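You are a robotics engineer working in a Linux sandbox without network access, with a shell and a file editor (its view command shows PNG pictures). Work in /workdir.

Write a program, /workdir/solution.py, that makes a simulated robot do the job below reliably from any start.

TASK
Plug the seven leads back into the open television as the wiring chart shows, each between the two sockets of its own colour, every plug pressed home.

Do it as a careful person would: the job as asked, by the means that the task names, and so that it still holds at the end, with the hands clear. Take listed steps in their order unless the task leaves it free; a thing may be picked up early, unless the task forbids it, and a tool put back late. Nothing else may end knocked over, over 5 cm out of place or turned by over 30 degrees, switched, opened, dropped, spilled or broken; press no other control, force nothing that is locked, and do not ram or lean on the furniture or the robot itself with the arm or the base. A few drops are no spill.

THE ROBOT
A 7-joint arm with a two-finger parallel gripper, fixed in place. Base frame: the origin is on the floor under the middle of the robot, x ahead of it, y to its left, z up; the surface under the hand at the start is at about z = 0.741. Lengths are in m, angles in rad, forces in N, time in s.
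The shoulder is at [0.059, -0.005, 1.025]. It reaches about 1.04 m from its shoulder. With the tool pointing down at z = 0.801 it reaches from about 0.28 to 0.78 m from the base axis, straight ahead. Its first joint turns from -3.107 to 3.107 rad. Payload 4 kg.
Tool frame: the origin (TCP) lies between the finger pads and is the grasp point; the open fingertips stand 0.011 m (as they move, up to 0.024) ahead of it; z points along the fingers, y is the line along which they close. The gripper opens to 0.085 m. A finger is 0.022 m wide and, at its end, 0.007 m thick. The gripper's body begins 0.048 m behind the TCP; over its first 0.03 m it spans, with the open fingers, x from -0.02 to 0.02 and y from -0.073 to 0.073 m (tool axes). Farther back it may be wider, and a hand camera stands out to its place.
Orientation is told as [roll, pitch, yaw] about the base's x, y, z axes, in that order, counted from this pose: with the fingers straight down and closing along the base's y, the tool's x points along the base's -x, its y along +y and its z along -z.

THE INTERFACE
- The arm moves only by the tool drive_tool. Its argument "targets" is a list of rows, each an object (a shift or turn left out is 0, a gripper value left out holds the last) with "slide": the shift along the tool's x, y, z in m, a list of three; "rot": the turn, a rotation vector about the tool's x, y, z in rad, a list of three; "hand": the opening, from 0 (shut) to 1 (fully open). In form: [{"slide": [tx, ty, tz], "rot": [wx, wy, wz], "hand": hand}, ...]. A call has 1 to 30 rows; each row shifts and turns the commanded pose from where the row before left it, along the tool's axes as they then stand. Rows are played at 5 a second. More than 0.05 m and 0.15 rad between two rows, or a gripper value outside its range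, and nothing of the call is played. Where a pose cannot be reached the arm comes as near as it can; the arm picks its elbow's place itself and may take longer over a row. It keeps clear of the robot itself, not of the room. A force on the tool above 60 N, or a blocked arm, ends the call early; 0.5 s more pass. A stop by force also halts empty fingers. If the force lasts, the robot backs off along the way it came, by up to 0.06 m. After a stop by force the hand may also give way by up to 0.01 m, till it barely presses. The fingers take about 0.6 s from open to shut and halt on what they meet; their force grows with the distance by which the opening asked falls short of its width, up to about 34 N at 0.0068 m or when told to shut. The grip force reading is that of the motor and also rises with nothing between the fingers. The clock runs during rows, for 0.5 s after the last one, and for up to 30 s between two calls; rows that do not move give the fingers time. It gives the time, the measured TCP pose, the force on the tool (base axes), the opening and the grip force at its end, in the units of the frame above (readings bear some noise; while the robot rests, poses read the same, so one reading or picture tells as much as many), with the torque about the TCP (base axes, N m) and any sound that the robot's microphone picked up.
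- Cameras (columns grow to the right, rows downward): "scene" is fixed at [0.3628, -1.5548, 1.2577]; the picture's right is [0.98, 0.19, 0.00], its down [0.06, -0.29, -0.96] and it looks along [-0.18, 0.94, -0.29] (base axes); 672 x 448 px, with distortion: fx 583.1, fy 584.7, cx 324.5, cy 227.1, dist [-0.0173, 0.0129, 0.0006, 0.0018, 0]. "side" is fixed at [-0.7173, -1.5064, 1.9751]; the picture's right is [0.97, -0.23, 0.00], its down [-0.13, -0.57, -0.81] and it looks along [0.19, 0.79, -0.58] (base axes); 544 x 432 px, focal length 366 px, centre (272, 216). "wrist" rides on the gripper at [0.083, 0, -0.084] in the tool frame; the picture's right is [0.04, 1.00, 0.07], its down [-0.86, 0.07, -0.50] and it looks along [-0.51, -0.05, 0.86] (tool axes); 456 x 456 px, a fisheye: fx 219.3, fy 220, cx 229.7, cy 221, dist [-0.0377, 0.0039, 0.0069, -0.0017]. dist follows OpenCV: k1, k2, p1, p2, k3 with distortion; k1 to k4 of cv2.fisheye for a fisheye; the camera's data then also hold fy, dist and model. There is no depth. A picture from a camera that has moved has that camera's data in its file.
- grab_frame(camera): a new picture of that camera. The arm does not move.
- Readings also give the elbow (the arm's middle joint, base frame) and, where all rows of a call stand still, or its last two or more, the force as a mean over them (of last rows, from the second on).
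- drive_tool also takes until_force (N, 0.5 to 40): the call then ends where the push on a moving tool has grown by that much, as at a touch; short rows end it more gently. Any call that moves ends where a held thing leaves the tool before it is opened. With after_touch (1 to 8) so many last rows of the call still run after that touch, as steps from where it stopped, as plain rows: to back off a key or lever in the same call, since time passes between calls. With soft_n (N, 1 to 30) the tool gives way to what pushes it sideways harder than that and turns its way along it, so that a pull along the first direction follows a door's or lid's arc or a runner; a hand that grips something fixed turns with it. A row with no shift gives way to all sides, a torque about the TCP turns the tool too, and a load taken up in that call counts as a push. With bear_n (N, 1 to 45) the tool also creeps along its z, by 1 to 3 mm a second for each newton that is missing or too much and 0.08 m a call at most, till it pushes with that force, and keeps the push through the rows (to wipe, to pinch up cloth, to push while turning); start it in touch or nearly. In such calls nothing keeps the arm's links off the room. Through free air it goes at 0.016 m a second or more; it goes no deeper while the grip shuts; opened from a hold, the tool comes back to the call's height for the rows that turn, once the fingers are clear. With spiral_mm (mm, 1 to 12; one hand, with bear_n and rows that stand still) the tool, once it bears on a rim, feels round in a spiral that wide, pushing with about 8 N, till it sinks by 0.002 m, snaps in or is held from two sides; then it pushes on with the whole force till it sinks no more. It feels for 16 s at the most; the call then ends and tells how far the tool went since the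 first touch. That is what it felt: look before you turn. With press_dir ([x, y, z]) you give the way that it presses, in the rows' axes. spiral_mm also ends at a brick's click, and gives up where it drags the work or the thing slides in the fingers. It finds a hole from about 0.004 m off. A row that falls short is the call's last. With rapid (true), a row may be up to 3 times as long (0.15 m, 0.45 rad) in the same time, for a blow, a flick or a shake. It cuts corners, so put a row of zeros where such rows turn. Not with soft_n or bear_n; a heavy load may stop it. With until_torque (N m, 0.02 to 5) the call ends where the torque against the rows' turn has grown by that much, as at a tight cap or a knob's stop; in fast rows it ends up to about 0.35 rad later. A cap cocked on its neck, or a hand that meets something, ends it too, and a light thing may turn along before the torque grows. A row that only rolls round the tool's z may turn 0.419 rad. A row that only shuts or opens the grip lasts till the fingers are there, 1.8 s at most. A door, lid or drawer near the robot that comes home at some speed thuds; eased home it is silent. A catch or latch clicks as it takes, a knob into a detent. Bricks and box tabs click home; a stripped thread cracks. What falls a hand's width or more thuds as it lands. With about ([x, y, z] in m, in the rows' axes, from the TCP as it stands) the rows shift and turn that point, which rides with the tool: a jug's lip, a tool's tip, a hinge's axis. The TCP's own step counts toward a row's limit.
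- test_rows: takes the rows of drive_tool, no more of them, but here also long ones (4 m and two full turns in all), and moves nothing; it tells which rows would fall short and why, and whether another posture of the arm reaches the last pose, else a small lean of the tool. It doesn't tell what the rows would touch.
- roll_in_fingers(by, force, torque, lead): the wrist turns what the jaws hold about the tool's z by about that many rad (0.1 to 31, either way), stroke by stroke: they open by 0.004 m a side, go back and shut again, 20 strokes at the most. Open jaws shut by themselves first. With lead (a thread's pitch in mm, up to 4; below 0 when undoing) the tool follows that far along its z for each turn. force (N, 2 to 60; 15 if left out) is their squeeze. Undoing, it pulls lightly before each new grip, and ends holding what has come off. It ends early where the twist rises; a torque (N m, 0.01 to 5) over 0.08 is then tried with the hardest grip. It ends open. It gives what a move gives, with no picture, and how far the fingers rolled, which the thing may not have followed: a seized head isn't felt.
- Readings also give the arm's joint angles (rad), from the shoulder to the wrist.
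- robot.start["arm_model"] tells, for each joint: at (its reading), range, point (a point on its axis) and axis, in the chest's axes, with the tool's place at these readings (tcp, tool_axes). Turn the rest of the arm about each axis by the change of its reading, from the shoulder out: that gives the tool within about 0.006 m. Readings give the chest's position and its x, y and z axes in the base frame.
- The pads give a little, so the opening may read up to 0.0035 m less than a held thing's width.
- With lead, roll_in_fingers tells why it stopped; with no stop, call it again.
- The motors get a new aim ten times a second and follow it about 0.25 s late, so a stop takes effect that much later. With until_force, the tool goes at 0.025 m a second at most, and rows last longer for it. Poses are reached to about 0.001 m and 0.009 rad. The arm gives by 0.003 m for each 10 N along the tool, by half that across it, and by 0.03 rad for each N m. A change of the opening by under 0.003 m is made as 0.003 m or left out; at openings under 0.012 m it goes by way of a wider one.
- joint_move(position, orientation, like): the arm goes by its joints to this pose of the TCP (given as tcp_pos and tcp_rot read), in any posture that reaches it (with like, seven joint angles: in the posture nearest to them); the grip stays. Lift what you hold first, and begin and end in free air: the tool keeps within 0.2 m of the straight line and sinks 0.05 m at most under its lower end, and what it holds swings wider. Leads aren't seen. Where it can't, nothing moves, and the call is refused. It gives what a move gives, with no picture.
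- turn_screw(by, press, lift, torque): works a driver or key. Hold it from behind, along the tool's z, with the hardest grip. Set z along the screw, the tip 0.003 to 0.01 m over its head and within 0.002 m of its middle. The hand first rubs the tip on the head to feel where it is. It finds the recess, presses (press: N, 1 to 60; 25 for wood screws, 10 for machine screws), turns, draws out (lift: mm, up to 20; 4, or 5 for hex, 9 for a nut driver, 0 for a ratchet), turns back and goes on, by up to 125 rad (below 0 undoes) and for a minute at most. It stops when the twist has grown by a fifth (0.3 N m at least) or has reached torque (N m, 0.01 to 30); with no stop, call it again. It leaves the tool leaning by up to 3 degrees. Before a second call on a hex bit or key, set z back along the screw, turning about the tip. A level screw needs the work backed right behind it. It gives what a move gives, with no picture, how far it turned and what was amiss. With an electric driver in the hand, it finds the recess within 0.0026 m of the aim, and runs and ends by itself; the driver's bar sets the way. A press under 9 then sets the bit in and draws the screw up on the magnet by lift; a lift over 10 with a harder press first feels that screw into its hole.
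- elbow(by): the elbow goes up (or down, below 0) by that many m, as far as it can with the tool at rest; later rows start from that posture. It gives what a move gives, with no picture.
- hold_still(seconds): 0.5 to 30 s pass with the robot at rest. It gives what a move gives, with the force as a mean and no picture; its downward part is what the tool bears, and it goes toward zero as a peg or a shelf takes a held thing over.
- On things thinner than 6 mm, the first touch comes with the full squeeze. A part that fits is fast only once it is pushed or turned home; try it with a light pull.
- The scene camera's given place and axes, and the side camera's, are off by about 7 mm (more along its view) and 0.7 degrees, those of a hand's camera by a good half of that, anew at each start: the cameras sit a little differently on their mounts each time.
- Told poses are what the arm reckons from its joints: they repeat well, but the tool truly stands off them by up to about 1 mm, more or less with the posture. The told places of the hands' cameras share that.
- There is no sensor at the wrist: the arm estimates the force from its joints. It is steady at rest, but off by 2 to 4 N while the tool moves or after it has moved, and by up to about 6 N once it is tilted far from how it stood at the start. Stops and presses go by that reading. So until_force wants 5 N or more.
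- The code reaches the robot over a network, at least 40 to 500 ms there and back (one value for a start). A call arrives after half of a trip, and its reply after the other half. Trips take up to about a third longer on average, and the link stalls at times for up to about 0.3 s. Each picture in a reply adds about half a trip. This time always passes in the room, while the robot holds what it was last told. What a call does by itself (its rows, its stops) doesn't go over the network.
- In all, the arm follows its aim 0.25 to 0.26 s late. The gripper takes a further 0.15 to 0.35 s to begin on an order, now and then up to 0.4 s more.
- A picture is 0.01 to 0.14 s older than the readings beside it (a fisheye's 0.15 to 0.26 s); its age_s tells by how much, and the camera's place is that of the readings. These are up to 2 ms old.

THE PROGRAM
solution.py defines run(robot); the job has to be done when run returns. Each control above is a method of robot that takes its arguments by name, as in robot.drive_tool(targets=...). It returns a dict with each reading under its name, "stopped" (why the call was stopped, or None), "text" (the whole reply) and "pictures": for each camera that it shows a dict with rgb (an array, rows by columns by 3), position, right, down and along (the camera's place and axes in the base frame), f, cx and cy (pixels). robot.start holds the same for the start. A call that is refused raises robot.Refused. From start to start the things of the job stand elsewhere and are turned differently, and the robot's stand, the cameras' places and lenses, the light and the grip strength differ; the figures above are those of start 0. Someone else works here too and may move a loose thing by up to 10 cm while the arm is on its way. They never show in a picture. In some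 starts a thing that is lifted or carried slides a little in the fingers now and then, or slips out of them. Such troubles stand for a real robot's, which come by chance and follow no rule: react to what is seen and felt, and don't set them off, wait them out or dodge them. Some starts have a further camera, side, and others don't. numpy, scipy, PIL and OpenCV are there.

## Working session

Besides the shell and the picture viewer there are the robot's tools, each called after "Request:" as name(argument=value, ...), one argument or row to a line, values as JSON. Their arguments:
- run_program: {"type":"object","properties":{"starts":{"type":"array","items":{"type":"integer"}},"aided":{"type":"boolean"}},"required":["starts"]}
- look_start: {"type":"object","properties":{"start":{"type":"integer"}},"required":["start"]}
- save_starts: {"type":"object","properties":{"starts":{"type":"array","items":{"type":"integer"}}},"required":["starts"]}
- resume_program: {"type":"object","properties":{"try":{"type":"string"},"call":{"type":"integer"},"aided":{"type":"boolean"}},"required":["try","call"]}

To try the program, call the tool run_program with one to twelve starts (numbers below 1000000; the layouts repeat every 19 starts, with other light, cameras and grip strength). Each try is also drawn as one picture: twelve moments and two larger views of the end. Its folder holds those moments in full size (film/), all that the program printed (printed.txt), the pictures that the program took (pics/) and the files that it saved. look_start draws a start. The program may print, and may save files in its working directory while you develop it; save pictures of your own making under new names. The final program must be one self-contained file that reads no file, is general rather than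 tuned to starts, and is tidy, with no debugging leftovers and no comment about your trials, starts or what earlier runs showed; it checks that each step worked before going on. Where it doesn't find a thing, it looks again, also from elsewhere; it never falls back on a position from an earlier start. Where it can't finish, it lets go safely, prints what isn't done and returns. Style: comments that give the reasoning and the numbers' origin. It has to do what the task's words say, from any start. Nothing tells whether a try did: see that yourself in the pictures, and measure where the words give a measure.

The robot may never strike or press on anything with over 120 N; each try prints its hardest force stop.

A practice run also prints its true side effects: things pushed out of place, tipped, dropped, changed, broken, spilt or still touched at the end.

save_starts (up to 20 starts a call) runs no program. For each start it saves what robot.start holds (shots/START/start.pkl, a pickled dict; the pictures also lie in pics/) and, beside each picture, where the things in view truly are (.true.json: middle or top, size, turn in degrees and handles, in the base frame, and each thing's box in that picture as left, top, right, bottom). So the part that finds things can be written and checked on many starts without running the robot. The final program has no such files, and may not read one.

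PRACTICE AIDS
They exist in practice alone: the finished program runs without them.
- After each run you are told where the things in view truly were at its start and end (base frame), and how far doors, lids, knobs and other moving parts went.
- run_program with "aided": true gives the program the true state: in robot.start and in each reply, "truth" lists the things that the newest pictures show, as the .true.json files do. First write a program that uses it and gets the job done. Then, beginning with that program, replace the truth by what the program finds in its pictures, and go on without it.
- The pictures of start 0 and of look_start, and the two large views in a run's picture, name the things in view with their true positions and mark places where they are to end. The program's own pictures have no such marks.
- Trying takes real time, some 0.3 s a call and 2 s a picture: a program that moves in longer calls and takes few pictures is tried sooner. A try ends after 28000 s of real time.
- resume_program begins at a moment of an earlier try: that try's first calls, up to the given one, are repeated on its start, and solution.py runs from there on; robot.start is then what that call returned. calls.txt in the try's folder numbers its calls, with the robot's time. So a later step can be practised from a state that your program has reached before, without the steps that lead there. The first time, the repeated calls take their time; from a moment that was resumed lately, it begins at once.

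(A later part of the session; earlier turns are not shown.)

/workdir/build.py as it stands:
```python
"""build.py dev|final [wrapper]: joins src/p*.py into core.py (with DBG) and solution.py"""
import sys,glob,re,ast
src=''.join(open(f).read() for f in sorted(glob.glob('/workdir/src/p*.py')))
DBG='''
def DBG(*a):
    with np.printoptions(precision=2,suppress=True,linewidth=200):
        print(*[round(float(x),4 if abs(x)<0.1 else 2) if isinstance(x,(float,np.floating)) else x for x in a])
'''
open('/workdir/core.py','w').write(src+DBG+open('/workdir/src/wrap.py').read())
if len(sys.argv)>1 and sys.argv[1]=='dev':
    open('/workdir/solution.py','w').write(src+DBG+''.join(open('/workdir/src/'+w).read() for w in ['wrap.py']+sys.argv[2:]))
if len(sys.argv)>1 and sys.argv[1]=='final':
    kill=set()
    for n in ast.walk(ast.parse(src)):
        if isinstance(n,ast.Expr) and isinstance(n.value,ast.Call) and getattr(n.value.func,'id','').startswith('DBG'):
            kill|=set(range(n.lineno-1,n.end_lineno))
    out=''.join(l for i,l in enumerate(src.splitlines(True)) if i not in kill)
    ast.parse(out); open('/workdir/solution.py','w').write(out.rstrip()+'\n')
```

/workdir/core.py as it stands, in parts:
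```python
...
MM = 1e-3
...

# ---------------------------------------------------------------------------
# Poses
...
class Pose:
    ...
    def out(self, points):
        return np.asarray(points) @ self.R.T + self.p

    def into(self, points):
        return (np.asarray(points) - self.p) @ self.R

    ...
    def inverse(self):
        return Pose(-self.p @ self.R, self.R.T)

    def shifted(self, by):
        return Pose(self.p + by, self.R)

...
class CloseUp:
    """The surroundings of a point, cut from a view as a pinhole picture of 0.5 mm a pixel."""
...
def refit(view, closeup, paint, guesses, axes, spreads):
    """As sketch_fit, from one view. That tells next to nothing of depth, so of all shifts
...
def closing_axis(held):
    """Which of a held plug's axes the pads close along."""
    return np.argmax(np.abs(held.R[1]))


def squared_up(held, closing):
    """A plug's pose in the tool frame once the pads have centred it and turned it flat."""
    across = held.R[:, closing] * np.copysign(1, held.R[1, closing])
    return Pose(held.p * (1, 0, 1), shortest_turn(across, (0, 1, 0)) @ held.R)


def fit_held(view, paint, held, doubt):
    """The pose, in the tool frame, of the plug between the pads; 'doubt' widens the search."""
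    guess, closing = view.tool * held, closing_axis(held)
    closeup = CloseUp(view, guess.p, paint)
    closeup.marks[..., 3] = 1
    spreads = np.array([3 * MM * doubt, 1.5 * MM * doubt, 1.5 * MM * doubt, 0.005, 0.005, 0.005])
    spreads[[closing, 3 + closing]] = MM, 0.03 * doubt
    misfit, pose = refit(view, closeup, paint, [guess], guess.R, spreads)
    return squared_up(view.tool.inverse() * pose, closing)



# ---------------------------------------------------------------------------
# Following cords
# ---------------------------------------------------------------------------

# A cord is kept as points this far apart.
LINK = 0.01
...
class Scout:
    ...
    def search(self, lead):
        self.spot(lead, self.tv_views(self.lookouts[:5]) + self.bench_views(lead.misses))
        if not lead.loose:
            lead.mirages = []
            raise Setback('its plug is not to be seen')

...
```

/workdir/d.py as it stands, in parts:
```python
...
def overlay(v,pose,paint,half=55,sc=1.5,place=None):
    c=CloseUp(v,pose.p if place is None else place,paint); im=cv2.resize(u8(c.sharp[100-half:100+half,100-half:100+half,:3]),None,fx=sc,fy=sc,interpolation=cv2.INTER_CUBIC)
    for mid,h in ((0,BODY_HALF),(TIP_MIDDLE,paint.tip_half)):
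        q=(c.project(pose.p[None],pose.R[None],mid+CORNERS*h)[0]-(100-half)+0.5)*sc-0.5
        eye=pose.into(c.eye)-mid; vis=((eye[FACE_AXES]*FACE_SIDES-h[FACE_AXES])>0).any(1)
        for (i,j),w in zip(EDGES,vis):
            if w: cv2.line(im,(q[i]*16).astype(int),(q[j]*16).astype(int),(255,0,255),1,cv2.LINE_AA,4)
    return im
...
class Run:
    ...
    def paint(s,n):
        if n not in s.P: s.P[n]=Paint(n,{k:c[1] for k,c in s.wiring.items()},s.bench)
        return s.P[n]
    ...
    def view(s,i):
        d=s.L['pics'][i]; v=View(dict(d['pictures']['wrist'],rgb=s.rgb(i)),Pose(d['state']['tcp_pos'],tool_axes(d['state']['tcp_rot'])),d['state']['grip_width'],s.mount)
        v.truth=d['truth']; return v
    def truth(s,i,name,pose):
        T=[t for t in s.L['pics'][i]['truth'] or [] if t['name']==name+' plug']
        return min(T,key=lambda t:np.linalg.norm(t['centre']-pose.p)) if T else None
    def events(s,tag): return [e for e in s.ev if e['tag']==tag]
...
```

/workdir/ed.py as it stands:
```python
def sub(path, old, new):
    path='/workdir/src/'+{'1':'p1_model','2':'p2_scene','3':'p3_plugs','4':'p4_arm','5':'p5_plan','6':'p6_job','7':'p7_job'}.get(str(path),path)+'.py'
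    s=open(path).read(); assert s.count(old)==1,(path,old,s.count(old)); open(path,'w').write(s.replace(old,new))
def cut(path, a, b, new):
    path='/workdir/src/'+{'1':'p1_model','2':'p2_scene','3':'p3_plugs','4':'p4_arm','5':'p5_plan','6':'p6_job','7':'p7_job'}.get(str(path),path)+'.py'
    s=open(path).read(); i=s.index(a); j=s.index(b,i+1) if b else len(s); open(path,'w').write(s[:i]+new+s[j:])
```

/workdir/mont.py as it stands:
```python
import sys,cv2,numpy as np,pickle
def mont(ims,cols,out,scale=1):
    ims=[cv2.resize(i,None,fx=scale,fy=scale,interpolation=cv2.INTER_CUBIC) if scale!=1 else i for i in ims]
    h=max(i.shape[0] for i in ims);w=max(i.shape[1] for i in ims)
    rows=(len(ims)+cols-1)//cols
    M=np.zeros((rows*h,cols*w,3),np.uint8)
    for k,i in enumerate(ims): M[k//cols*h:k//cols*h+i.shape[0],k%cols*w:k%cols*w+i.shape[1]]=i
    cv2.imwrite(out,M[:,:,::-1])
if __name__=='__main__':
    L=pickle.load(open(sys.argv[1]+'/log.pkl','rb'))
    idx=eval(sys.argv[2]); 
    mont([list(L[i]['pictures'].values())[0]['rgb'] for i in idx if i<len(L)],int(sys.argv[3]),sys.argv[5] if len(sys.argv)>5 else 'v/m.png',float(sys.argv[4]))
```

```bash
cd /workdir; export OMP_NUM_THREADS=1 OPENBLAS_NUM_THREADS=1; cat > t36.py <<'EOF'
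from d import *
# hover fits vs the pose at the snap; t36.py run [refit]
def one(dname):
    r=Run(dname[5:]); out=[]; last=None; txt=open(dname+'/printed.txt').read()
    for k,e in enumerate(r.ev):
        if e['tag']=='held' and r.ev[k+1]['tag']=='press' and r.ev[k-1]['tag']!='pushed':
            P=list(itertools.takewhile(lambda x:x['tag']=='pushed',r.ev[k+2:])); home=r.ev[k+1]['home']
            g=e['guess']; kind=('c' if g.R[0,0]<0 else 'n')+str(closing_axis(g)); seen=e['seen']
            v=r.view(e['pic'])
            if len(sys.argv)>2: seen=fit_held(v,r.paint(e['name']),g,1)
            if P and P[-1]['snapped']: tip=P[-1]['pose'].into(home.out((0.014,0,0)))
            else:
                t=r.truth(e['pic'],e['name'],v.tool*g)
                if not t: continue
                tip=v.tool.into(t['centre'])
            ax=np.array([np.cross((0,1,0),g.R[:,0]),(0,1,0)]); err=lambda h:(ax@(tip-h.out((0.014,0,0)))*1e3).round(1)
            out.append((kind,dname[14:],e['pic'],e['name'][:3],len(P),bool(P and P[-1]['snapped']),err(g),err(seen)))
    return out
from multiprocessing import Pool
res=sum(Pool(2).map(one,sorted(glob.glob(f'runs/{sys.argv[1]}_start*'))),[])
for kind in ('n1','n2','c1','c2'):
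    x=[q for q in res if q[0]==kind]
    if not x: continue
    G,S=np.array([q[6] for q in x]),np.array([q[7] for q in x])
    print(kind,len(x),'pokes',np.bincount([q[4] for q in x]),'guess',np.median(G,0),G.std(0).round(2),'seen',np.median(S,0),S.std(0).round(2))
    print('   ',' | '.join(f'{q[1]}:{q[2]} {q[3]} n{q[4]}{"" if q[5] else "F"} {q[6][0]} {q[7][0]}' for q in x if kind[0]=='c' or q[4]>2 or not q[5] or abs(q[7][0])>2.5))
EOF
python3 t36.py 012
```

```text
n1 131 pokes [  0 116   9   2   2   1   0   1] guess [0.3 0.1] [0.81 0.48] seen [0.3 0.1] [0.89 0.48]
    10:62 red n1F 0.8 0.7 | 11:43 red n1F 1.0 1.4 | 11:145 whi n3 1.5 1.9 | 23:207 whi n3 2.6 2.7 | 25:45 red n4 0.0 0.7 | 25:167 whi n1 -4.6 -4.6 | 26:63 blu n1F -0.1 0.5 | 8:19 gre n4 2.0 1.5 | 8:43 red n7 0.5 0.8 | 9:237 blu n5 3.5 3.7
n2 9 pokes [0 7 1 1] guess [ 0.8 -0.3] [0.72 0.27] seen [ 0.7 -0.3] [0.83 0.27]
    11:129 bro n3 2.0 1.8
c1 22 pokes [ 0 14  2  4  0  0  1  0  0  0  0  0  1] guess [ 1.  -0.1] [1.09 0.59] seen [ 0.8 -0.1] [1.27 0.59]
    10:28 gre n1F 1.0 0.8 | 10:45 gre n1 -0.2 -1.1 | 10:53 red n12F 0.6 1.1 | 10:95 yel n1 1.0 1.1 | 10:133 bro n3 0.9 0.5 | 19:81 yel n6 3.1 3.0 | 20:27 gre n1 1.0 1.1 | 21:33 gre n3F 3.5 4.1 | 21:128 yel n2 1.9 1.4 | 23:76 yel n1 1.4 1.9 | 24:81 yel n3 1.8 1.5 | 24:107 bro n1 1.1 0.2 | 25:29 gre n1 2.7 0.8 | 25:69 yel n1 0.4 -0.5 | 25:159 bro n1 -0.3 0.7 | 26:25 gre n1 0.4 0.2 | 26:165 bro n3 1.9 1.2 | 8:27 gre n1 0.3 0.0 | 8:76 yel n1 0.8 -0.8 | 8:114 bro n1 -0.6 -1.3 | 9:179 whi n1 -0.7 -0.9 | 9:294 yel n2 1.4 1.6
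c2 2 pokes [0 1 1] guess [1.75 0.3 ] [0.25 0.  ] seen [2.  0.3] [0.2 0. ]
    19:134 bro n1 2.0 2.2 | 24:115 bro n2 1.5 1.8
```

```bash
cd /workdir; cat > pl.py <<'EOF'
import sys,re
# pl.py run start pic : compact push log of the turn containing pic
for a in sys.argv[2:]:
    s,pic=map(int,a.split(':')); T=open(f'runs/{sys.argv[1]}_start{s}/printed.txt').read().split('\n== ')[1:]
    t=[x for x in T if int(x.split()[5])<=pic][-1]; o=f'\n{a} {t[:8]}'
    for l in t.splitlines():
        w=l.split(); n=re.findall(r'-?\d+\.?\d*(?:e-?\d+)?',l)
        if w[0]=='push': o+=f' {float(n[0]):.1f}/{-float(n[3]):.0f}'+(f'({float(n[2]):.0f})' if abs(float(n[2])-z0)>1 else '')+('!' if 'True' in l else '')
        elif w[0]=='feel': z0=float(n[2]); o+=f' |[{float(n[1]):.1f},{z0:.1f}]'
        elif w[0]=='level': o+=f' L{float(n[0]):.1f}'
        elif w[0]=='held': o+=f'\n  H({n[0]},{n[2]},{n[4]})'+(f'T({n[7]},{n[9]},t{n[10]})' if len(n)>8 else '')
        elif w[0]=='plan': o+=' plan '+' '.join(re.findall(r'slant \S+',l))
        elif 'lead:' in l: o+=' '+l
    print(o,end='')
EOF
python3 pl.py 012 10:62 11:43 26:63 10:28 8:43 19:81 25:167
```

```text
10:62 red 1 t  plan slant 42
  H(1.66,0.03,-0.26)T(-0.3,0.9,t60)
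  H(-0.16,-0.08,-0.98)T(0.5,0.8,t5) L2.5 L0.1 |[0.3,-0.0] 1.1/5 1.1/9 1.2/13 1.2/17 3.5/16(2) 3.4/18(2) 3.6/22(2) 4.4/25(3) 7.2/23(4) 7.6/26(4) 9.5/26(5) 5.0/5(1) 5.1/8(2) 5.2/13(2) 5.8/16(2) 5.9/18(2) 6.3/22(3) 7.4/23(3) 8.9/26(4) 10.7/27(4)
  H(-1.91,-0.01,-1.26)T(-4.,0.1,t7) L2.5 L2.3 L1.7 L0.2 |[0.0,1.1] 0.6/3 1.7/6 1.8/8 2.5/11 3.0/14 3.3/18 4.0/19 4.1/22 4.5/25 9.1/21 9.1/24 11.5/24!
11:43 red 1 t  plan slant 39
  H(0.32,-0.08,0.25)T(0.4,0.8,t60)
  H(-0.68,-0.06,1.46)T(1.,1.2,t12) L1.7 L0.3 |[-0.1,-0.7] 1.4/6 1.4/9 1.5/13 1.6/16 1.7/18 1.8/22 2.0/25
  H(-0.94,-0.16,10.7)T(1.,0.7,t12) L1.5 L0.2 |[-0.7,-0.4] 0.2/7 |[0.3,1.0] 0.2/6 0.2/10 |[0.3,-2.4] 1.2/4 1.3/9 1.3/13 1.4/16 1.5/20 1.5/22
  H(-2.12,0.09,9.13)T(2.6,2.2,t11) L-0.3 |[0.9,0.4] 0.2/7 |[-0.6,-1.3] 0.4/3 0.4/8 |[-0.9,1.4] 0.2/7 0.2/11 |[0.5,-2.3] 0.8/4 0.8/8 0.9/12 0.9/13 |[1.3,2.8] -0.3/6 |[-0.4,3.7] -0.1/6 |[-1.6,-4.6] 1.1/3 1.1/8 1.2/11 2.1/13(-6) 2.1/16(-6) 2.2/20(-6) 2.4/22(-6) 2.6/24(-7) 4.4/25(-8) 5.5/24(-9) 5.6/27(-9) 12.7/22(-9) 5.3/5 6.1/8 6.2/10 6.5/14 6.9/17(-6) 7.1/19(-6) 7.4/22(-7) 7.9/25(-7) 8.8/26(-8) 11.1/25(-9) plan slant 40 red lead: its plug did not snap in
26:63 blue 1 t plan slant 21
  H(1.07,0.09,-0.6)T(0.9,-0.6,t70)
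  H(-1.54,-0.21,1.73)T(2.6,0.3,t1) L1.1 L0.0 |[0.4,0.6] 0.9/3 1.9/8 2.1/10 2.1/15 3.4/15 3.8/17(2) 5.1/20(3) 5.5/22(3) 5.9/23(4) 10.2/19(3) 5.4/4 5.5/8 5.6/11 5.8/15(2) 5.9/19(2) 6.4/22(2) 7.4/24(3) 8.6/25(3) 10.9/27(3)
  H(1.7,-0.01,5.83)T(-5.3,-0.7,t7) L3.3 L2.9 L2.7 L-0.0 |[0.0,0.4] 1.2/4 1.6/7 1.7/10 3.2/12 4.0/15 4.7/16 4.7/20 8.4/18!
10:28 green 1  plan slant -51
  H(1.55,0.66,1.43)T(-1.3,-0.8,t60) plan slant -64
  H(-0.37,-0.19,0.37)T(-0.3,-0.8,t12) L3.0 L1.7 L-0.7 |[0.5,-0.3] 0.4/5 0.9/12 1.4/14(1) 2.2/17(3) 3.8/18(5) 4.9/20(6) 7.6/18(8) 9.7/17(9) 8.1/-1(4) 10.2/-0(4) plan  green lead: its plug slipped in the fingers
8:43 red 1 t  plan slant 30
  H(1.54,0.18,-0.98)T(-0.1,0.7,t65)
  H(-0.55,-0.07,1.12)T(1.,0.9,t6) L2.8 L0.2 |[-0.9,0.4] 0.8/5 0.9/9 0.9/12 0.9/16 |[0.4,-0.8] 0.5/5 0.5/10 0.6/14 |[0.1,1.4] -0.6/6 |[-1.1,-1.4] 0.5/7 0.5/9 0.5/13 |[0.6,-1.6] 0.5/7 0.6/11 0.5/15 |[0.3,2.8] -0.6/7 |[1.5,0.7] 2.1/5 2.1/9 2.3/13 2.4/15 2.5/19 4.0/18 4.8/20(2) 5.4/24 6.3/25(2) 10.7/22!
19:81 yellow 1 plan slant -45
  H(-0.06,-0.23,-3.73)T(-0.4,-2.,t73)
  H(-0.6,-0.79,-2.64)T(0.3,-2.,t4) L2.9 L1.5 L0.3 |[-0.3,-0.2] 0.0/8 |[-0.2,1.6] 0.1/8 |[0.4,-2.0] -0.2/8 |[1.1,0.4] 0.1/8 |[-1.6,-0.9] 0.0/11 |[-0.1,3.3] 1.5/5 2.0/8 3.2/10 3.7/13 6.9/11! 7.7/13! 7.8/19!
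25:167 white 0  plan slant 27
  H(0.1,0.01,0.42)
  H(0.79,0.08,0.25) L0.0 |[0.0,0.3] 1.5/3 1.8/6 2.1/10 2.2/14 2.6/18 3.1/19 3.7/22(1) 3.7/25(1) 9.2/19(5)!
```

```bash
cd /workdir; export OMP_NUM_THREADS=1 OPENBLAS_NUM_THREADS=1; python3 - <<'EOF'
from ed import *
cut(3,"def fit_held(","# -------",'''def fit_held(view, paint, held, doubt):
    """The pose, in the tool frame, of the plug between the pads; 'doubt' widens the search."""
    guess, closing = view.tool * held, closing_axis(held)
    closeup = CloseUp(view, guess.p, paint)
    closeup.marks[..., 3] = 1
    spreads = np.array([3 * MM * doubt, 1.5 * MM * doubt, 1.5 * MM * doubt, 0.005, 0.005, 0.005])
    spreads[[closing, 3 + closing]] = MM, 0.03 * doubt
    guesses = [guess]
    if held.R[0, 0] < 0:
        # From the cord's side a plug's length does not show, but how deep it is gripped does.
        spreads[[0, 3 - closing]] = spreads[[3 - closing, 0]]
        guesses += [guess.shifted(depth * guess.R[:, 3 - closing]) for depth in (-3 * MM, 3 * MM)]
    _, pose = refit(view, closeup, paint, guesses, guess.R, spreads)
    return squared_up(view.tool.inverse() * pose, closing)


''')
EOF
python3 build.py; python3 t36.py 012 r | tail -n 4 | head -n 2;  python3 - <<'EOF'
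from d import *
ims=[]
for s,pic in ((19,81),(21,33),(23,76),(26,165),(8,114),(9,294)):
    r=Run(f'012_start{s}'); e=[e for e in r.events('held') if e['pic']==pic][0]; v=r.view(pic); P=r.paint(e['name'])
    ims.append(overlay(v,v.tool*fit_held(v,P,e['guess'],1),P,40,3))
mont(ims,6,'v/m.png',1)
EOF
```

```text
c1 22 pokes [ 0 14  2  4  0  0  1  0  0  0  0  0  1] guess [ 1.  -0.1] [1.09 0.59] seen [ 0.5 -0.1] [2.25 0.59]
    10:28 gre n1F 1.0 1.3 | 10:45 gre n1 -0.2 -0.7 | 10:53 red n12F 0.6 1.5 | 10:95 yel n1 1.0 4.3 | 10:133 bro n3 0.9 -0.7 | 19:81 yel n6 3.1 1.3 | 20:27 gre n1 1.0 1.2 | 21:33 gre n3F 3.5 7.1 | 21:128 yel n2 1.9 -1.4 | 23:76 yel n1 1.4 -2.6 | 24:81 yel n3 1.8 -0.6 | 24:107 bro n1 1.1 -1.8 | 25:29 gre n1 2.7 0.4 | 25:69 yel n1 0.4 -3.0 | 25:159 bro n1 -0.3 1.4 | 26:25 gre n1 0.4 0.6 | 26:165 bro n3 1.9 1.6 | 8:27 gre n1 0.3 3.1 | 8:76 yel n1 0.8 -0.5 | 8:114 bro n1 -0.6 -1.3 | 9:179 whi n1 -0.7 1.4 | 9:294 yel n2 1.4 -0.8
```

View /workdir/v/m.png

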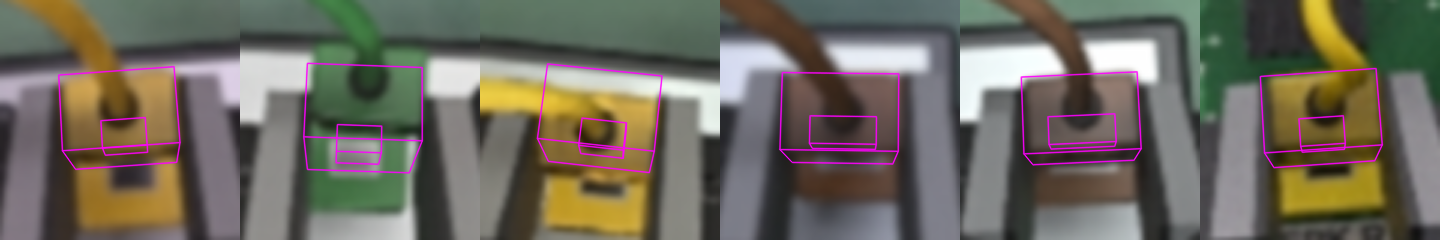

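```bash
cd /workdir && wc -l src/*.py && cat src/p5_plan.py
```

```text
   202 src/p1_model.py
   261 src/p2_scene.py
   568 src/p3_plugs.py
   199 src/p4_arm.py
   528 src/p5_plan.py
   208 src/p6_job.py
   340 src/p7_job.py
    51 src/wrap.py
    19 src/x1.py
  2376 total
# ---------------------------------------------------------------------------
# Planning
# ---------------------------------------------------------------------------

# Heights over the sockets: the empty hand travels over the finished leads, and a carried lead's
# free plug clears the seated plugs.
TRAVEL_HEIGHT, CARRY_HEIGHT = 0.17, 0.25
# A finished lead arches this high over its plugs: a 0.22 m cord across about 0.1 m.
ARCH_HEIGHT = 0.08
# A plug is brought to a stand this far over the place where it is to go.
HOVER = 0.03


def attitude(yaw, pitch, roll=0.0):
    """A plug's axes; a pitch above 0 puts its tip down."""
    return Rotation.from_euler('ZYX', (yaw, pitch, roll)).as_matrix()


def arch(a, b, bulge):
    angle = np.linspace(0, np.pi, 13)[:, None]
    return a + (b - a) * (1 - np.cos(angle)) / 2 + bulge * np.sin(angle)


def upright(R):
    return shortest_turn(R[:, 2], -UP) @ R


def eased(pose):
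    """The hand turned as suits the wrist up high: pointing down, and outward when far out."""
    tilt = np.clip(2.5 * (np.hypot(*pose.p[:2]) - 0.55), 0, 0.7)
    z = np.sin(tilt) * heading(azimuth(pose.p)) - np.cos(tilt) * UP
    return Pose(pose.p, shortest_turn(-UP, z) @ upright(pose.R))


class Room:
    """What the hand and arm have to keep off: bench, television, chart, plugs and cords."""

    CELL, HALF = 2 * MM, np.array([0.5, 0.8])

    def __init__(self, tv, chart):
        self.tv, self.chart = tv, chart
        self.bare = np.float32(ground_height(plane_grid(*self.HALF, self.CELL), tv))
        self.hull = np.vstack([box_surface(*box, 0.03) for box in hand_boxes(0.04)])
        self.furnish([])

    def furnish(self, leads, in_hand=None, without=()):
        """Puts in the leads, but not the cord of the one in hand, nor the plugs 'without'."""
        heights, cords = self.bare.copy(), [np.zeros((0, 3))]
        for lead in leads:
            plugs = [self.tv.inverse() * plug for plug in lead.loose if plug not in without]
            if lead.done:
                cords.append(arch(*(SOCKETS[lead.sockets] + 0.03 * UP), ARCH_HEIGHT * UP))
            elif lead.seated and plugs and lead is not in_hand:
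                # With one end loose the arch is lower, and may have fallen to either side.
                a, b = SOCKETS[lead.seated[0]] + 0.045 * UP, plugs[0].out((-0.03, 0, 0))
                aside = 0.03 * unit(np.cross(b - a, UP))
                cords += [arch(a, b, 0.04 * UP + k * aside) for k in (-1, 0, 1)]
            # A seated plug stands 20 mm high; its boot and the stiff end of the cord add 10.
            plugs += [Pose(SOCKETS[k] + 0.02 * UP, attitude(0, np.pi / 2)) for k in lead.seated]
            for plug in plugs:
                corners = plug.out(CORNERS * BODY_HALF)
                outline = cv2.convexHull(np.round(self._cells(corners)).astype(np.int32))
                cv2.fillConvexPoly(heights, outline, float(corners[:, 2].max()))
        self.heights = cv2.dilate(np.maximum(heights, self.bare), np.ones((3, 3)))
        self.arches = self.tv.out(np.vstack(cords))

    def _cells(self, local):
        return ((local[..., :2] + self.HALF) / self.CELL)[..., ::-1]

    def air_under(self, points):
        local = self.tv.into(points)
        j, i = np.moveaxis(np.round(self._cells(local)).astype(int), -1, 0)
        return local[..., 2] - self.heights[np.clip(i, 0, self.heights.shape[0] - 1),
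                                            np.clip(j, 0, self.heights.shape[1] - 1)]

    def off_chart(self, points):
        """Distance to the wedge that the chart and its stand make, or to the wall behind it."""
        local = self.chart.into(points)
        behind = (points - self.chart.p) @ unit(self.chart.R[:, 0] * (1, 1, 0)) - 0.2
        wedge = np.max([local[..., 2], np.abs(local[..., 1]) - CHART_HALF_WIDTH,
                        local[..., 0] - CHART_HEIGHT, behind], 0)
        return np.minimum(wedge, 0.42 - self.tv.into(points)[..., 0])

    def arm_clearance(self, joints, tool):
        """For each posture, how far the links from elbow to hand (5 cm radius) keep off things."""
        elbow, wrist, flange = joints[:, 3], joints[:, 5], tool.out((0, 0, -0.2))
        points = np.stack([elbow + s * (wrist - elbow) for s in (0, 0.25, 0.5, 0.75, 1)]
                          + [(wrist + flange) / 2], 1)
        return np.minimum(self.air_under(points), self.off_chart(points)).min(1) - 0.06

    def hand_clearance(self, tool, opening):
        """How far the pads, and the rest of the hand, keep off things."""
        pads, rest = (tool.out(points) for points in hand_points(round(opening, 3)))
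        return (self.air_under(pads).min(),
                min(self.air_under(rest).min(), self.off_chart(tool.out(self.hull)).min() - 0.008))

    def passable(self, path):
        """Whether the hand stays off the chart all along a path."""
        points = np.array([pose.out(self.hull) for pose in in_steps(path, 0.03, 0.2)])
        return self.off_chart(points).min() > 0.01

    def brushing(self, path):
        """The share of an arch by which the hand presses into finished leads along a path."""
        boxes = hand_boxes(0.03) + np.array([-0.008, 0.008])[:, None]
        touched = np.zeros(len(self.arches), bool)
        for pose in in_steps(path, 0.02, 0.2):
            local = pose.into(self.arches)[:, None]
            touched |= ((local > boxes[:, 0]) & (local < boxes[:, 1])).all(-1).any(-1)
        return touched.sum() / 13

    def off_arches(self, a, b):
        """Seen from above, how far the line from a to b passes from the finished leads."""
        line = a + np.linspace(0, 1, 30)[:, None, None] * (b - a)
        return np.linalg.norm((line - self.arches)[..., :2], axis=-1).min(initial=1.0)

    def raised(self, pose):
        lowest = self.tv.into(pose.out(self.hull))[:, 2].min()
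        return pose.shifted(max(TRAVEL_HEIGHT - lowest, 0) * UP)

    def above(self, pose):
        """The pose at travelling height from which the hand comes down to this one."""
        top = self.raised(eased(pose))
        for _ in range(10):
            if self.off_chart(top.out(self.hull)).min() < 0.03:
                top = top.shifted(-0.02 * self.tv.R[:, 0])
        return top

    def way(self, a, b):
        """From a to b: straight where that is well clear of everything, else over the top."""
        points = np.array([pose.out(self.hull) for pose in in_steps([a, b], 0.03, 0.2)])
        distance, angle = a.gap(b)
        if distance < 0.25 and angle < 0.8 and self.air_under(points).min() > 0.02 \
                and not self.brushing([a, b]):
            return [b]
        return [self.above(a), self.above(b), b]


@functools.lru_cache(maxsize=None)
def hand_points(opening):
    boxes = hand_boxes(opening)
    return (np.vstack([box_surface(*box, 0.004) for box in boxes[:2]]),
            np.vstack([box_surface(*box, 0.01) for box in boxes[2:]]))


# The hand's pose for taking a plug, the plug's in the tool frame, the width that the pads close
# on and how far they open for it.
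Grasp = collections.namedtuple('Grasp', 'cost plug tool held width opening')


def opening_for(tool, width, room):
    """The wider of two openings with which the hand fits round a plug or a cord, or None.

    A plug may roll as the hand comes down, so both leave room for its 22 mm diagonal.
    """
    if room.hand_clearance(tool, width)[0] > 0.5 * MM:
        for opening in (0.034, 0.027) if width > 0.01 else (0.024, 0.016):
            pads, rest = room.hand_clearance(tool, opening)
            if pads > 0.5 * MM and rest > 0.005:
                return opening
    return None


def hand_behind(plug, face, width, camera, slant, skew, swivel, rise):
    """The hand's pose on a plug: slanted against its axis toward a face, skewed about that axis,
    swivelled to the side, and with the middle of the fingertips 'rise' over the axis.
    """
    up = turn(skew * plug.R[:, 0]) @ face
    along = turn(swivel * up) @ plug.R[:, 0]
    z = np.cos(slant) * along - np.sin(slant) * up
    x = camera * (np.sin(slant) * along + np.cos(slant) * up)
    # The leading corner of a pad (11 mm from its middle) stays 2.5 mm short of the body's
    # front, which comes to rest on the socket.
    end = plug.p + (BODY_HALF[0] - 0.0025 - 0.011 * np.sin(slant)) * along + rise * up
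    return Pose(end - fingertip(width) * z, np.array([x, np.cross(z, x), z]).T)


def grasps(plug, room):
    """Ways to take a plug from behind, by either pair of its faces, fit for plugging it in.

    The hand slants against the plug's axis: enough to keep its back off the ground now, and as
    little as may be, since it leans by as much over the socket. Up to 48 degrees the camera has
    room under it there; for a steeper slant the camera has to be on the side of the cord.
    """
    along = plug.R[:, 0]
    level = unit(UP - along[2] * along)
    for closing, side, (camera, least, most) in itertools.product(
            (1, 2), (1, -1), ((1, 18, 33), (1, 36, 48), (-1, 45, 66))):
        face, width = side * plug.R[:, 3 - closing], 2 * BODY_HALF[closing]
        roll = np.arctan2(np.cross(face, level) @ along, face @ level)
        if abs(roll) > np.radians(65) and along[2] > -0.8:
            continue
        # The closing pads turn a plug flat, most readily onto its broad faces, so the hand need
        # not roll fully. The lower they reach past its axis, the less it can pivot between them.
        play = 0.39 if closing == 1 else 0.7
        skews = {np.clip(roll, -limit, limit) for limit in np.linspace(0, play, 4)}
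        options = sorted(
            ((slant / 0.52) ** 2 + 3 * (skew / play) ** 2 + (swivel / 0.18) ** 2, slant, skew, swivel)
            for slant in np.radians(range(least, most + 1, 3))
            for skew in skews for swivel in (0, 0.24, -0.24))
        best = None
        for cost, slant, skew, swivel in options:
            for rise in np.arange(np.floor(11 * np.cos(slant) - 1.5), -2.5, -1) * MM:
                tool = hand_behind(plug, face, width, camera, slant, skew, swivel, rise)
                opening = (best is None or cost < best.cost) and opening_for(tool, width, room)
                if not opening:
                    break
                total = cost + (rise / 0.006 + np.sin(slant) / 2) ** 2 + 1.0 * (opening < 0.03)
                if best is None or total < best.cost:
                    held = squared_up(tool.inverse() * plug, closing)
                    best = Grasp(total, plug, tool, held, width, opening)
        if best:
            yield best


def hauls(plug, room):
    """Ways to take a plug, or the cord behind it, from above, only to lay it somewhere better."""
    options = sorted(
        (150 * abs(ahead) + (swivel / 0.35) ** 2 * (1 + min(plug.R[2, 0], 0)) + abs(tilt)
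         + 300 * (0.005 - dip), ahead, swivel, tilt, dip)
        for ahead, swivel, tilt, dip in itertools.product(
            (0, 0.005, 0.01, -0.028), (0, 0.3, -0.3, 0.6, -0.6, 0.9, -0.9), (0, 0.35, -0.35),
            (0.005, 0.003, 0.001, -0.001)) if ahead >= 0 or dip > 0)
    for flip in (0, np.pi):
        for cost, ahead, swivel, tilt, dip in options:
            yaw = azimuth(plug.R[:, 0]) + swivel + flip
            hand = eased(Pose(plug.out((ahead, 0, 0)), tool_axes((0, 0, yaw))))
            hand = hand.nudged([0, 0, 0, 0, tilt, 0])
            width = 2 * (CORD_RADIUS if ahead < 0 else BODY_HALF[2])
            tool = hand.shifted(-dip * UP - fingertip(width) * hand.R[:, 2])
            opening = opening_for(tool, width, room)
            if opening:
                yield Grasp(cost, plug, tool, tool.inverse() * plug, width, opening)
                break


def seat(tv, socket, flip):
    """A plug's pose when it is home; it fits either way round."""
    return tv * Pose(SOCKETS[socket] + BODY_HALF[0] * UP, attitude(flip * np.pi, np.pi / 2))


def both_ways(angle):
    """A turn the short way round and the long."""
    short = wrap(angle)
    return short, short - np.copysign(2 * np.pi, short)


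def awkwardness(lying, room):
    """How badly a place suits a loose plug. It should be even, on the bench (which may end 2 cm
    in front of the television), in easy reach and away from the chart.
    """
    patch = lying.p + plane_grid(0.03, 0.03, 0.005) @ turn(azimuth(lying.R[:, 0]) * UP).T
    air = room.air_under(patch)
    return (6 * np.mean(air < air.max() - 0.005) + 1.0 * (np.ptp(air) > 0.005)
            + 150 * max(-0.095 - room.tv.into(lying.p)[0], 0)
            + 20 * max(abs(np.hypot(*lying.p[:2]) - 0.53) - 0.15, 0)
            + 100 * max(0.05 - room.off_chart(patch).min(), 0))


def put_on_ground(plug, room):
    return plug.shifted(-room.air_under(plug.out(PLUG_HULL)).min() * UP)


# Where the free plug of a carried lead is to touch down, and the pose that it comes to rest in.
Drape = collections.namedtuple('Drape', 'cost landing lying')


def drapes(first, second, fall, room):
    """Ways to lay a lead out from the first socket toward a side of the television.

    Laid out along the slot, the cord is not twisted. Its arch falls away from the leaning hand,
    to the side 'fall' of the x axis. As it is springy, it then draws the free plug back to
    0.16 m, or to the television's edge, and turns it (figures measured on these leads).
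    """
    tv, socket = room.tv, SOCKETS[first]
    for side, veer in itertools.product((1, -1), np.radians(range(-30, 31, 6))):
        way = tv * Pose(socket, turn((side * np.pi / 2 + veer) * UP))
        edge = (TV_HALF[1] - side * socket[1]) / np.cos(veer)
        aside = -fall * side * np.interp(edge, (0.12, 0.16), (0.045, 0.025))
        pitch = np.interp(edge, (0.05, 0.105, 0.135), (0.14, 0.31, 0.45))
        lying = way * Pose((np.clip(edge + 0.03, 0.16, 0.205), aside, 0), attitude(-9 * aside, pitch))
        swing = abs(wrap(azimuth(way.into(tv.out(SOCKETS[second])))))
        cost = (veer / 0.2) ** 2 + 0.3 * swing + 5.0 * (edge > 0.18) + awkwardness(lying, room)
        cost += 100 * max(0.04 - room.off_arches(way.p, way.out((0.2, 0, 0))), 0)
        # The plug touches down 45 mm beyond the cord's reach and is then drawn into line.
        yield Drape(cost, way.out((0.245, 0, BENCH_Z + BODY_HALF[1])), put_on_ground(lying, room))


def perches(first, room):
    """(cost, pose): where the hand can lay a plug whose cord is anchored in the first socket."""
    anchor = room.tv.out(SOCKETS[first])
    for angle, radius in itertools.product(np.radians(range(0, 360, 12)), (0.14, 0.17, 0.2)):
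        lying = Pose(anchor + radius * heading(angle), turn(angle * UP))
        # The springy cord is at ease with the plug about 0.16 m out.
        cost = awkwardness(lying, room) + ((radius - 0.16) / 0.03) ** 2
        yield cost + 100 * max(0.04 - room.off_arches(anchor, lying.p), 0), lying


def berths(near, room):
    """(cost, pose): where a free lead can be laid out beside the television, by one plug."""
    strip = plane_grid(0.15, 0.03, 0.005) - (0.12, 0, 0)
    for (x, yaw), y, side in itertools.product(((0.16, 0), (0.2, 0), (-0.06, np.pi)),
                                               (0.3, 0.33, 0.36, 0.39), (1, -1)):
        lying = room.tv * Pose((x, side * y, BENCH_Z + BODY_HALF[2]), turn(yaw * UP))
        crowded = room.air_under(lying.out(strip)).min() < 0
        yield 5 * np.linalg.norm(lying.p - near) + 2.0 * crowded + awkwardness(lying, room), lying


def pinning_corner(lead, tv):
    """The corner of the television that rests on a lead's cord, or None."""
    if tilted(tv) and len(lead.loose) == 2:
        corner = np.append(TV_HALF * np.sign(tv.R[2, :2]), BENCH_Z)
        line = tv.into(np.linspace(lead.loose[0].p, lead.loose[1].p, 30))
        under = (np.abs(line[:, :2]) < TV_HALF + 0.01).all(1) & (line[:, 1] * corner[1] > 0)
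        if under.any():
            return tv.out(np.copysign(corner, line[under].mean(0)))
    return None


def holding(held, place, R):
    """The hand's pose that has the held plug at a place."""
    return Pose(place - R @ held.p, R)


def free_route(start, held, home, room, trail, landing, yaw):
    """The hand's way with a lead whose other plug lies at 'trail' and is to land at 'landing'.

    Returns three stretches: lifting the lead, swinging it over and laying it down.
    """
    def aloft(place, height, share):
        place = place + (height - room.tv.into(place)[2]) * UP
        return holding(held, place, eased(Pose(place, turn(share * yaw * UP) @ start.R)).R)

    # Rising toward the lead's other end peels it off the bench instead of dragging it about.
    plug = (start * held).p
    top = plug + 0.45 * (trail - plug)
    top[:2] = unit(top[:2]) * np.clip(np.hypot(*top[:2]), 0.3, 0.75)
    lift = [start.shifted(0.02 * UP), aloft(top, CARRY_HEIGHT, 0)]
    # The stiff cord loops out behind a plug: its far tip hangs 0.06 m back and 0.2 m down.
    end = home * held.inverse()
    touch = landing + 0.06 * unit((upright(end.R) @ held.R[:, 0]) * (1, 1, 0)) + 0.2 * UP
    swing = [aloft(top + s * (touch - top), CARRY_HEIGHT, s) for s in (0.25, 0.5, 0.75, 1)]
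    swing.append(aloft(touch, room.tv.into(touch)[2], 1))
    # Coming down early leaves the free plug where it landed; the level end draws the cord straight.
    over = home.p + HOVER * UP
    low = over + 0.3 * (landing - over) * (1, 1, 0) + 0.03 * UP
    lay = [holding(held, low, swing[-1].toward(end, 0.7).R), holding(held, over, end.R)]
    return lift, swing, lay


def tethered_route(start, held, home, anchor, orbit, yaw):
    """The hand's way with a plug on its cord round the seated one, in the same three stretches.

    On the way the plug comes within 0.12 m of it, so that the cord arches clear of the boards.
    """
    end = home * held.inverse()
    plug, over = (start * held).p - anchor, home.p + HOVER * UP - anchor
    radii = (np.hypot(*plug[:2]), 0.12, 0.11 - 0.015 * abs(orbit), np.hypot(*over[:2]))
    unturned = Pose(start.p, turn(-yaw * UP) @ end.R)
    route = []
    for s in np.linspace(0.125, 1, 8):
        radius = np.interp(s, (0, 0.3, 0.6, 1), radii)
        height = np.interp(s, (0, 0.25, 0.875, 1), (plug[2] + 0.025, 0.075, 0.075, over[2]))
        progress = np.interp(s, (0.15, 0.875), (0, 1))
        R = turn(progress * yaw * UP) @ start.toward(unturned, s).R
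        place = anchor + radius * heading(azimuth(plug) + progress * orbit) + height * UP
        route.append(holding(held, place, R))
    return [start.shifted(0.02 * UP)], [], route


def dragging_route(start, held, home, yaw):
    """The hand's way with a plug straight over the bench, in the same three stretches."""
    end = home * held.inverse()
    unturned = Pose(end.p, turn(-yaw * UP) @ end.R)
    route = [(start.toward(unturned, s), turn(s * yaw * UP)) for s in np.linspace(0, 1, 5)]
    return [], [], [Pose(pose.p + 0.02 * UP, spin @ pose.R) for pose, spin in route]


# A plug's way to the pose 'home': in a socket or, with no socket, on the ground. 'lying' is where
# the lead's other plug will then lie, if it is free.
Plan = collections.namedtuple('Plan', 'cost grasp socket home lying route')

# Laying a plug down elsewhere is a detour, priced above all sound ways of plugging it in.
DETOUR = 12


def path_of(plan):
    """All the hand's way, from over the plug to its place and up again."""
    tool, end = plan.grasp.tool, plan.home * plan.grasp.held.inverse()
    route = sum(plan.route(tool, plan.grasp.held, plan.home), [])
    return [tool.shifted(0.06 * UP), tool] + route + [end, end.shifted(0.04 * UP)]


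def far_end(plug):
    """Where the other plug of a straight lead lies."""
    return plug.nudged([-CORD_LENGTH - 0.028, 0, 0, 0, 0, np.pi])


class Planner:
    """Chooses how the next plug of one lead is taken and where it goes."""

    def __init__(self, arm, room, leads, lead):
        self.arm, self.room, self.leads, self.lead = arm, room, leads, lead
        self.drapes = {}

    def routes(self, cost, grasp, socket, home, drape=None):
        """The plans that bring a grasped plug to a pose, one for each way of turning."""
        lead, tool, end = self.lead, grasp.tool, home * grasp.held.inverse()
        for yaw in both_ways(azimuth(upright(end.R)[:, 0]) - azimuth(upright(tool.R)[:, 0])):
            plan = Plan(cost + grasp.cost + 0.2 * abs(yaw), grasp, socket, home, None, None)
            if lead.seated:
                anchor = self.room.tv.out(SOCKETS[lead.seated[0]])
                for orbit in both_ways(azimuth(home.p - anchor) - azimuth(tool.p - anchor)):
                    # An arch swung round is twisted by twice that angle, less the plug's turn.
                    twist = ((2 * orbit - yaw) / 4) ** 2 + 3 * max(abs(orbit) - np.pi, 0)
                    yield plan._replace(cost=plan.cost + twist, route=functools.partial(
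                        tethered_route, anchor=anchor, orbit=orbit, yaw=yaw))
            elif drape:
                others = [other.p for other in lead.loose if other is not grasp.plug]
                trail = others[0] if others else (tool * grasp.held).out((-CORD_LENGTH / 2, 0, 0))
                yield plan._replace(lying=drape.lying, route=functools.partial(
                    free_route, room=self.room, trail=trail, landing=drape.landing, yaw=yaw))
            else:
                yield plan._replace(lying=far_end(home),
                                    route=functools.partial(dragging_route, yaw=yaw))

    def drape(self, first, fall):
        """The best way to lay the lead out from a first socket, the second plug's turn included."""
        if (first, fall) not in self.drapes:
            second = sum(self.lead.sockets) - first
            drape = min(drapes(first, second, fall, self.room), key=lambda way: way.cost)
            later = copy.copy(self.lead)
            later.seated, later.loose, later.misses = [first], [drape.lying], 0
            leads = [later if lead is self.lead else lead for lead in self.leads]
            sequel = drape.cost < DETOUR and Planner(
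                self.arm, copy.copy(self.room), leads, later).plan(detours=False)
            # The forecast is rough, so it counts half.
            cost = drape.cost + 0.5 * (min(sequel.cost, DETOUR) if sequel else DETOUR) - 3
            self.drapes[first, fall] = drape._replace(cost=cost)
        return self.drapes[first, fall]

    def to_sockets(self, ways):
        tv, free = self.room.tv, [k for k in self.lead.sockets if k not in self.lead.seated]
        for socket, grasp, flip in itertools.product(free, ways, (0, 1)):
            home = seat(tv, socket, flip)
            if self.lead.seated:
                yield from self.routes(0, grasp, socket, home)
                continue
            pointing = (home * grasp.held.inverse()).R[:, 2] @ tv.R[:, 0]
            falls = [fall for fall in (1, -1) if fall * pointing > -0.1]
            drape = max((self.drape(socket, fall) for fall in falls), key=lambda way: way.cost)
            yield from self.routes(drape.cost + len(falls) - 1, grasp, socket, home, drape)

    def laid(self, grasp, place):
        """The pose in which the hand can let go of a grasped plug at a place on the ground."""
        _, pitch, roll = Rotation.from_matrix(grasp.plug.R).as_euler('ZYX')
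        R = attitude(azimuth(place.R[:, 0]), np.clip(pitch, 0, 0.5), roll)
        home = put_on_ground(Pose(place.p, R), self.room)
        pads, rest = self.room.hand_clearance(home * grasp.held.inverse(), grasp.width + 0.01)
        return home.shifted(np.clip(0.002 - min(pads, rest - 0.003), 0.002, 0.03) * UP)

    def to_ground(self, ways):
        """Plans that lay a plug where it is easy to take."""
        lead, room = self.lead, self.room
        round_anchor = list(perches(lead.seated[0], room)) if lead.seated else None
        for grasp in ways:
            places = [(cost + 4.0 * (place.gap(grasp.plug)[0] < 0.04), place)
                      for cost, place in round_anchor or berths(grasp.tool.p, room)]
            for cost, place in sorted(places, key=lambda place: place[0])[:12]:
                drape = Drape(0, far_end(place).out((0.045, 0, 0)), far_end(place))
                yield from self.routes(lead.detour + cost, grasp, None, self.laid(grasp, place), drape)

    def out_from_under(self, corner, ways):
        """Plans that peel a cord out from under a corner of the television.

        The closer the pull is to the diagonal, the less it turns the television.
        """
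        diagonal = azimuth(corner - self.room.tv.p)
        for grasp, veer in itertools.product(ways, np.arange(0, 1.1, 0.25)):
            angle = diagonal + np.copysign(veer, wrap(azimuth(grasp.plug.p - corner) - diagonal))
            place = Pose(corner + (CORD_LENGTH + 0.02) * heading(angle), turn(angle * UP))
            cost = 4 * veer + awkwardness(place, self.room) - 30 * grasp.plug.gap(Pose(corner, place.R))[0]
            yield from self.routes(cost, grasp, None, self.laid(grasp, place))

    def choose(self, plans, margin_of):
        """The cheapest plan that the hand has room for and the arm can follow, or None."""
        room, misses, best = self.room, self.lead.misses, None
        # What has failed is not simply done again: each miss blurs the costs some more.
        random = np.random.default_rng(misses)
        blur = collections.defaultdict(lambda: random.uniform(0, min(0.7 * misses, 4)))
        plans = [plan._replace(cost=plan.cost + blur[id(plan.grasp)] + blur[id(plan.home)])
                 for plan in plans]
        for plan in sorted(plans, key=lambda plan: plan.cost)[:300]:
            if best and plan.cost > best.cost - 0.1:
                break
            path = path_of(plan)
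            if room.hand_clearance(path[-2], plan.grasp.width + 0.01)[1] < 0.003:
                continue
            cost = plan.cost + 2 * room.brushing(path)
            if (best is None or cost < best.cost) and room.passable(path):
                margin = margin_of(path)
                cost += 15 * max(0.2 - margin, 0)
                if margin > 0.04 and (best is None or cost < best.cost):
                    best = plan._replace(cost=cost)
        return best

    def plan(self, detours=True):
        """The best plan for the empty hand, or None."""
        lead, room, firm, rough = self.lead, self.room, [], []
        for plug in lead.loose:
            room.furnish(self.leads, lead, [plug])
            firm += grasps(plug, room)
            rough += hauls(plug, room) if detours else []
        room.furnish(self.leads, lead, lead.loose)
        firm, rough = ([way for way in ways if self.arm.postures_for([way.tool], room)]
                       for ways in (firm, rough))
        corner = pinning_corner(lead, room.tv)
        if corner is not None:
            plans = self.out_from_under(corner, rough + firm)
        else:
            plans = [*self.to_sockets(firm), *(self.to_ground(rough + firm) if detours else [])]
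        return self.choose(
            plans, lambda path: max([-1] + [m for m, _ in self.arm.postures_for(path, room)]))

    def plan_on(self, plans):
        """The best of these plans for the hand that already holds the plug, or None."""
        return self.choose(plans, lambda path: self.arm.margin_from_here(path[2:], self.room))
```

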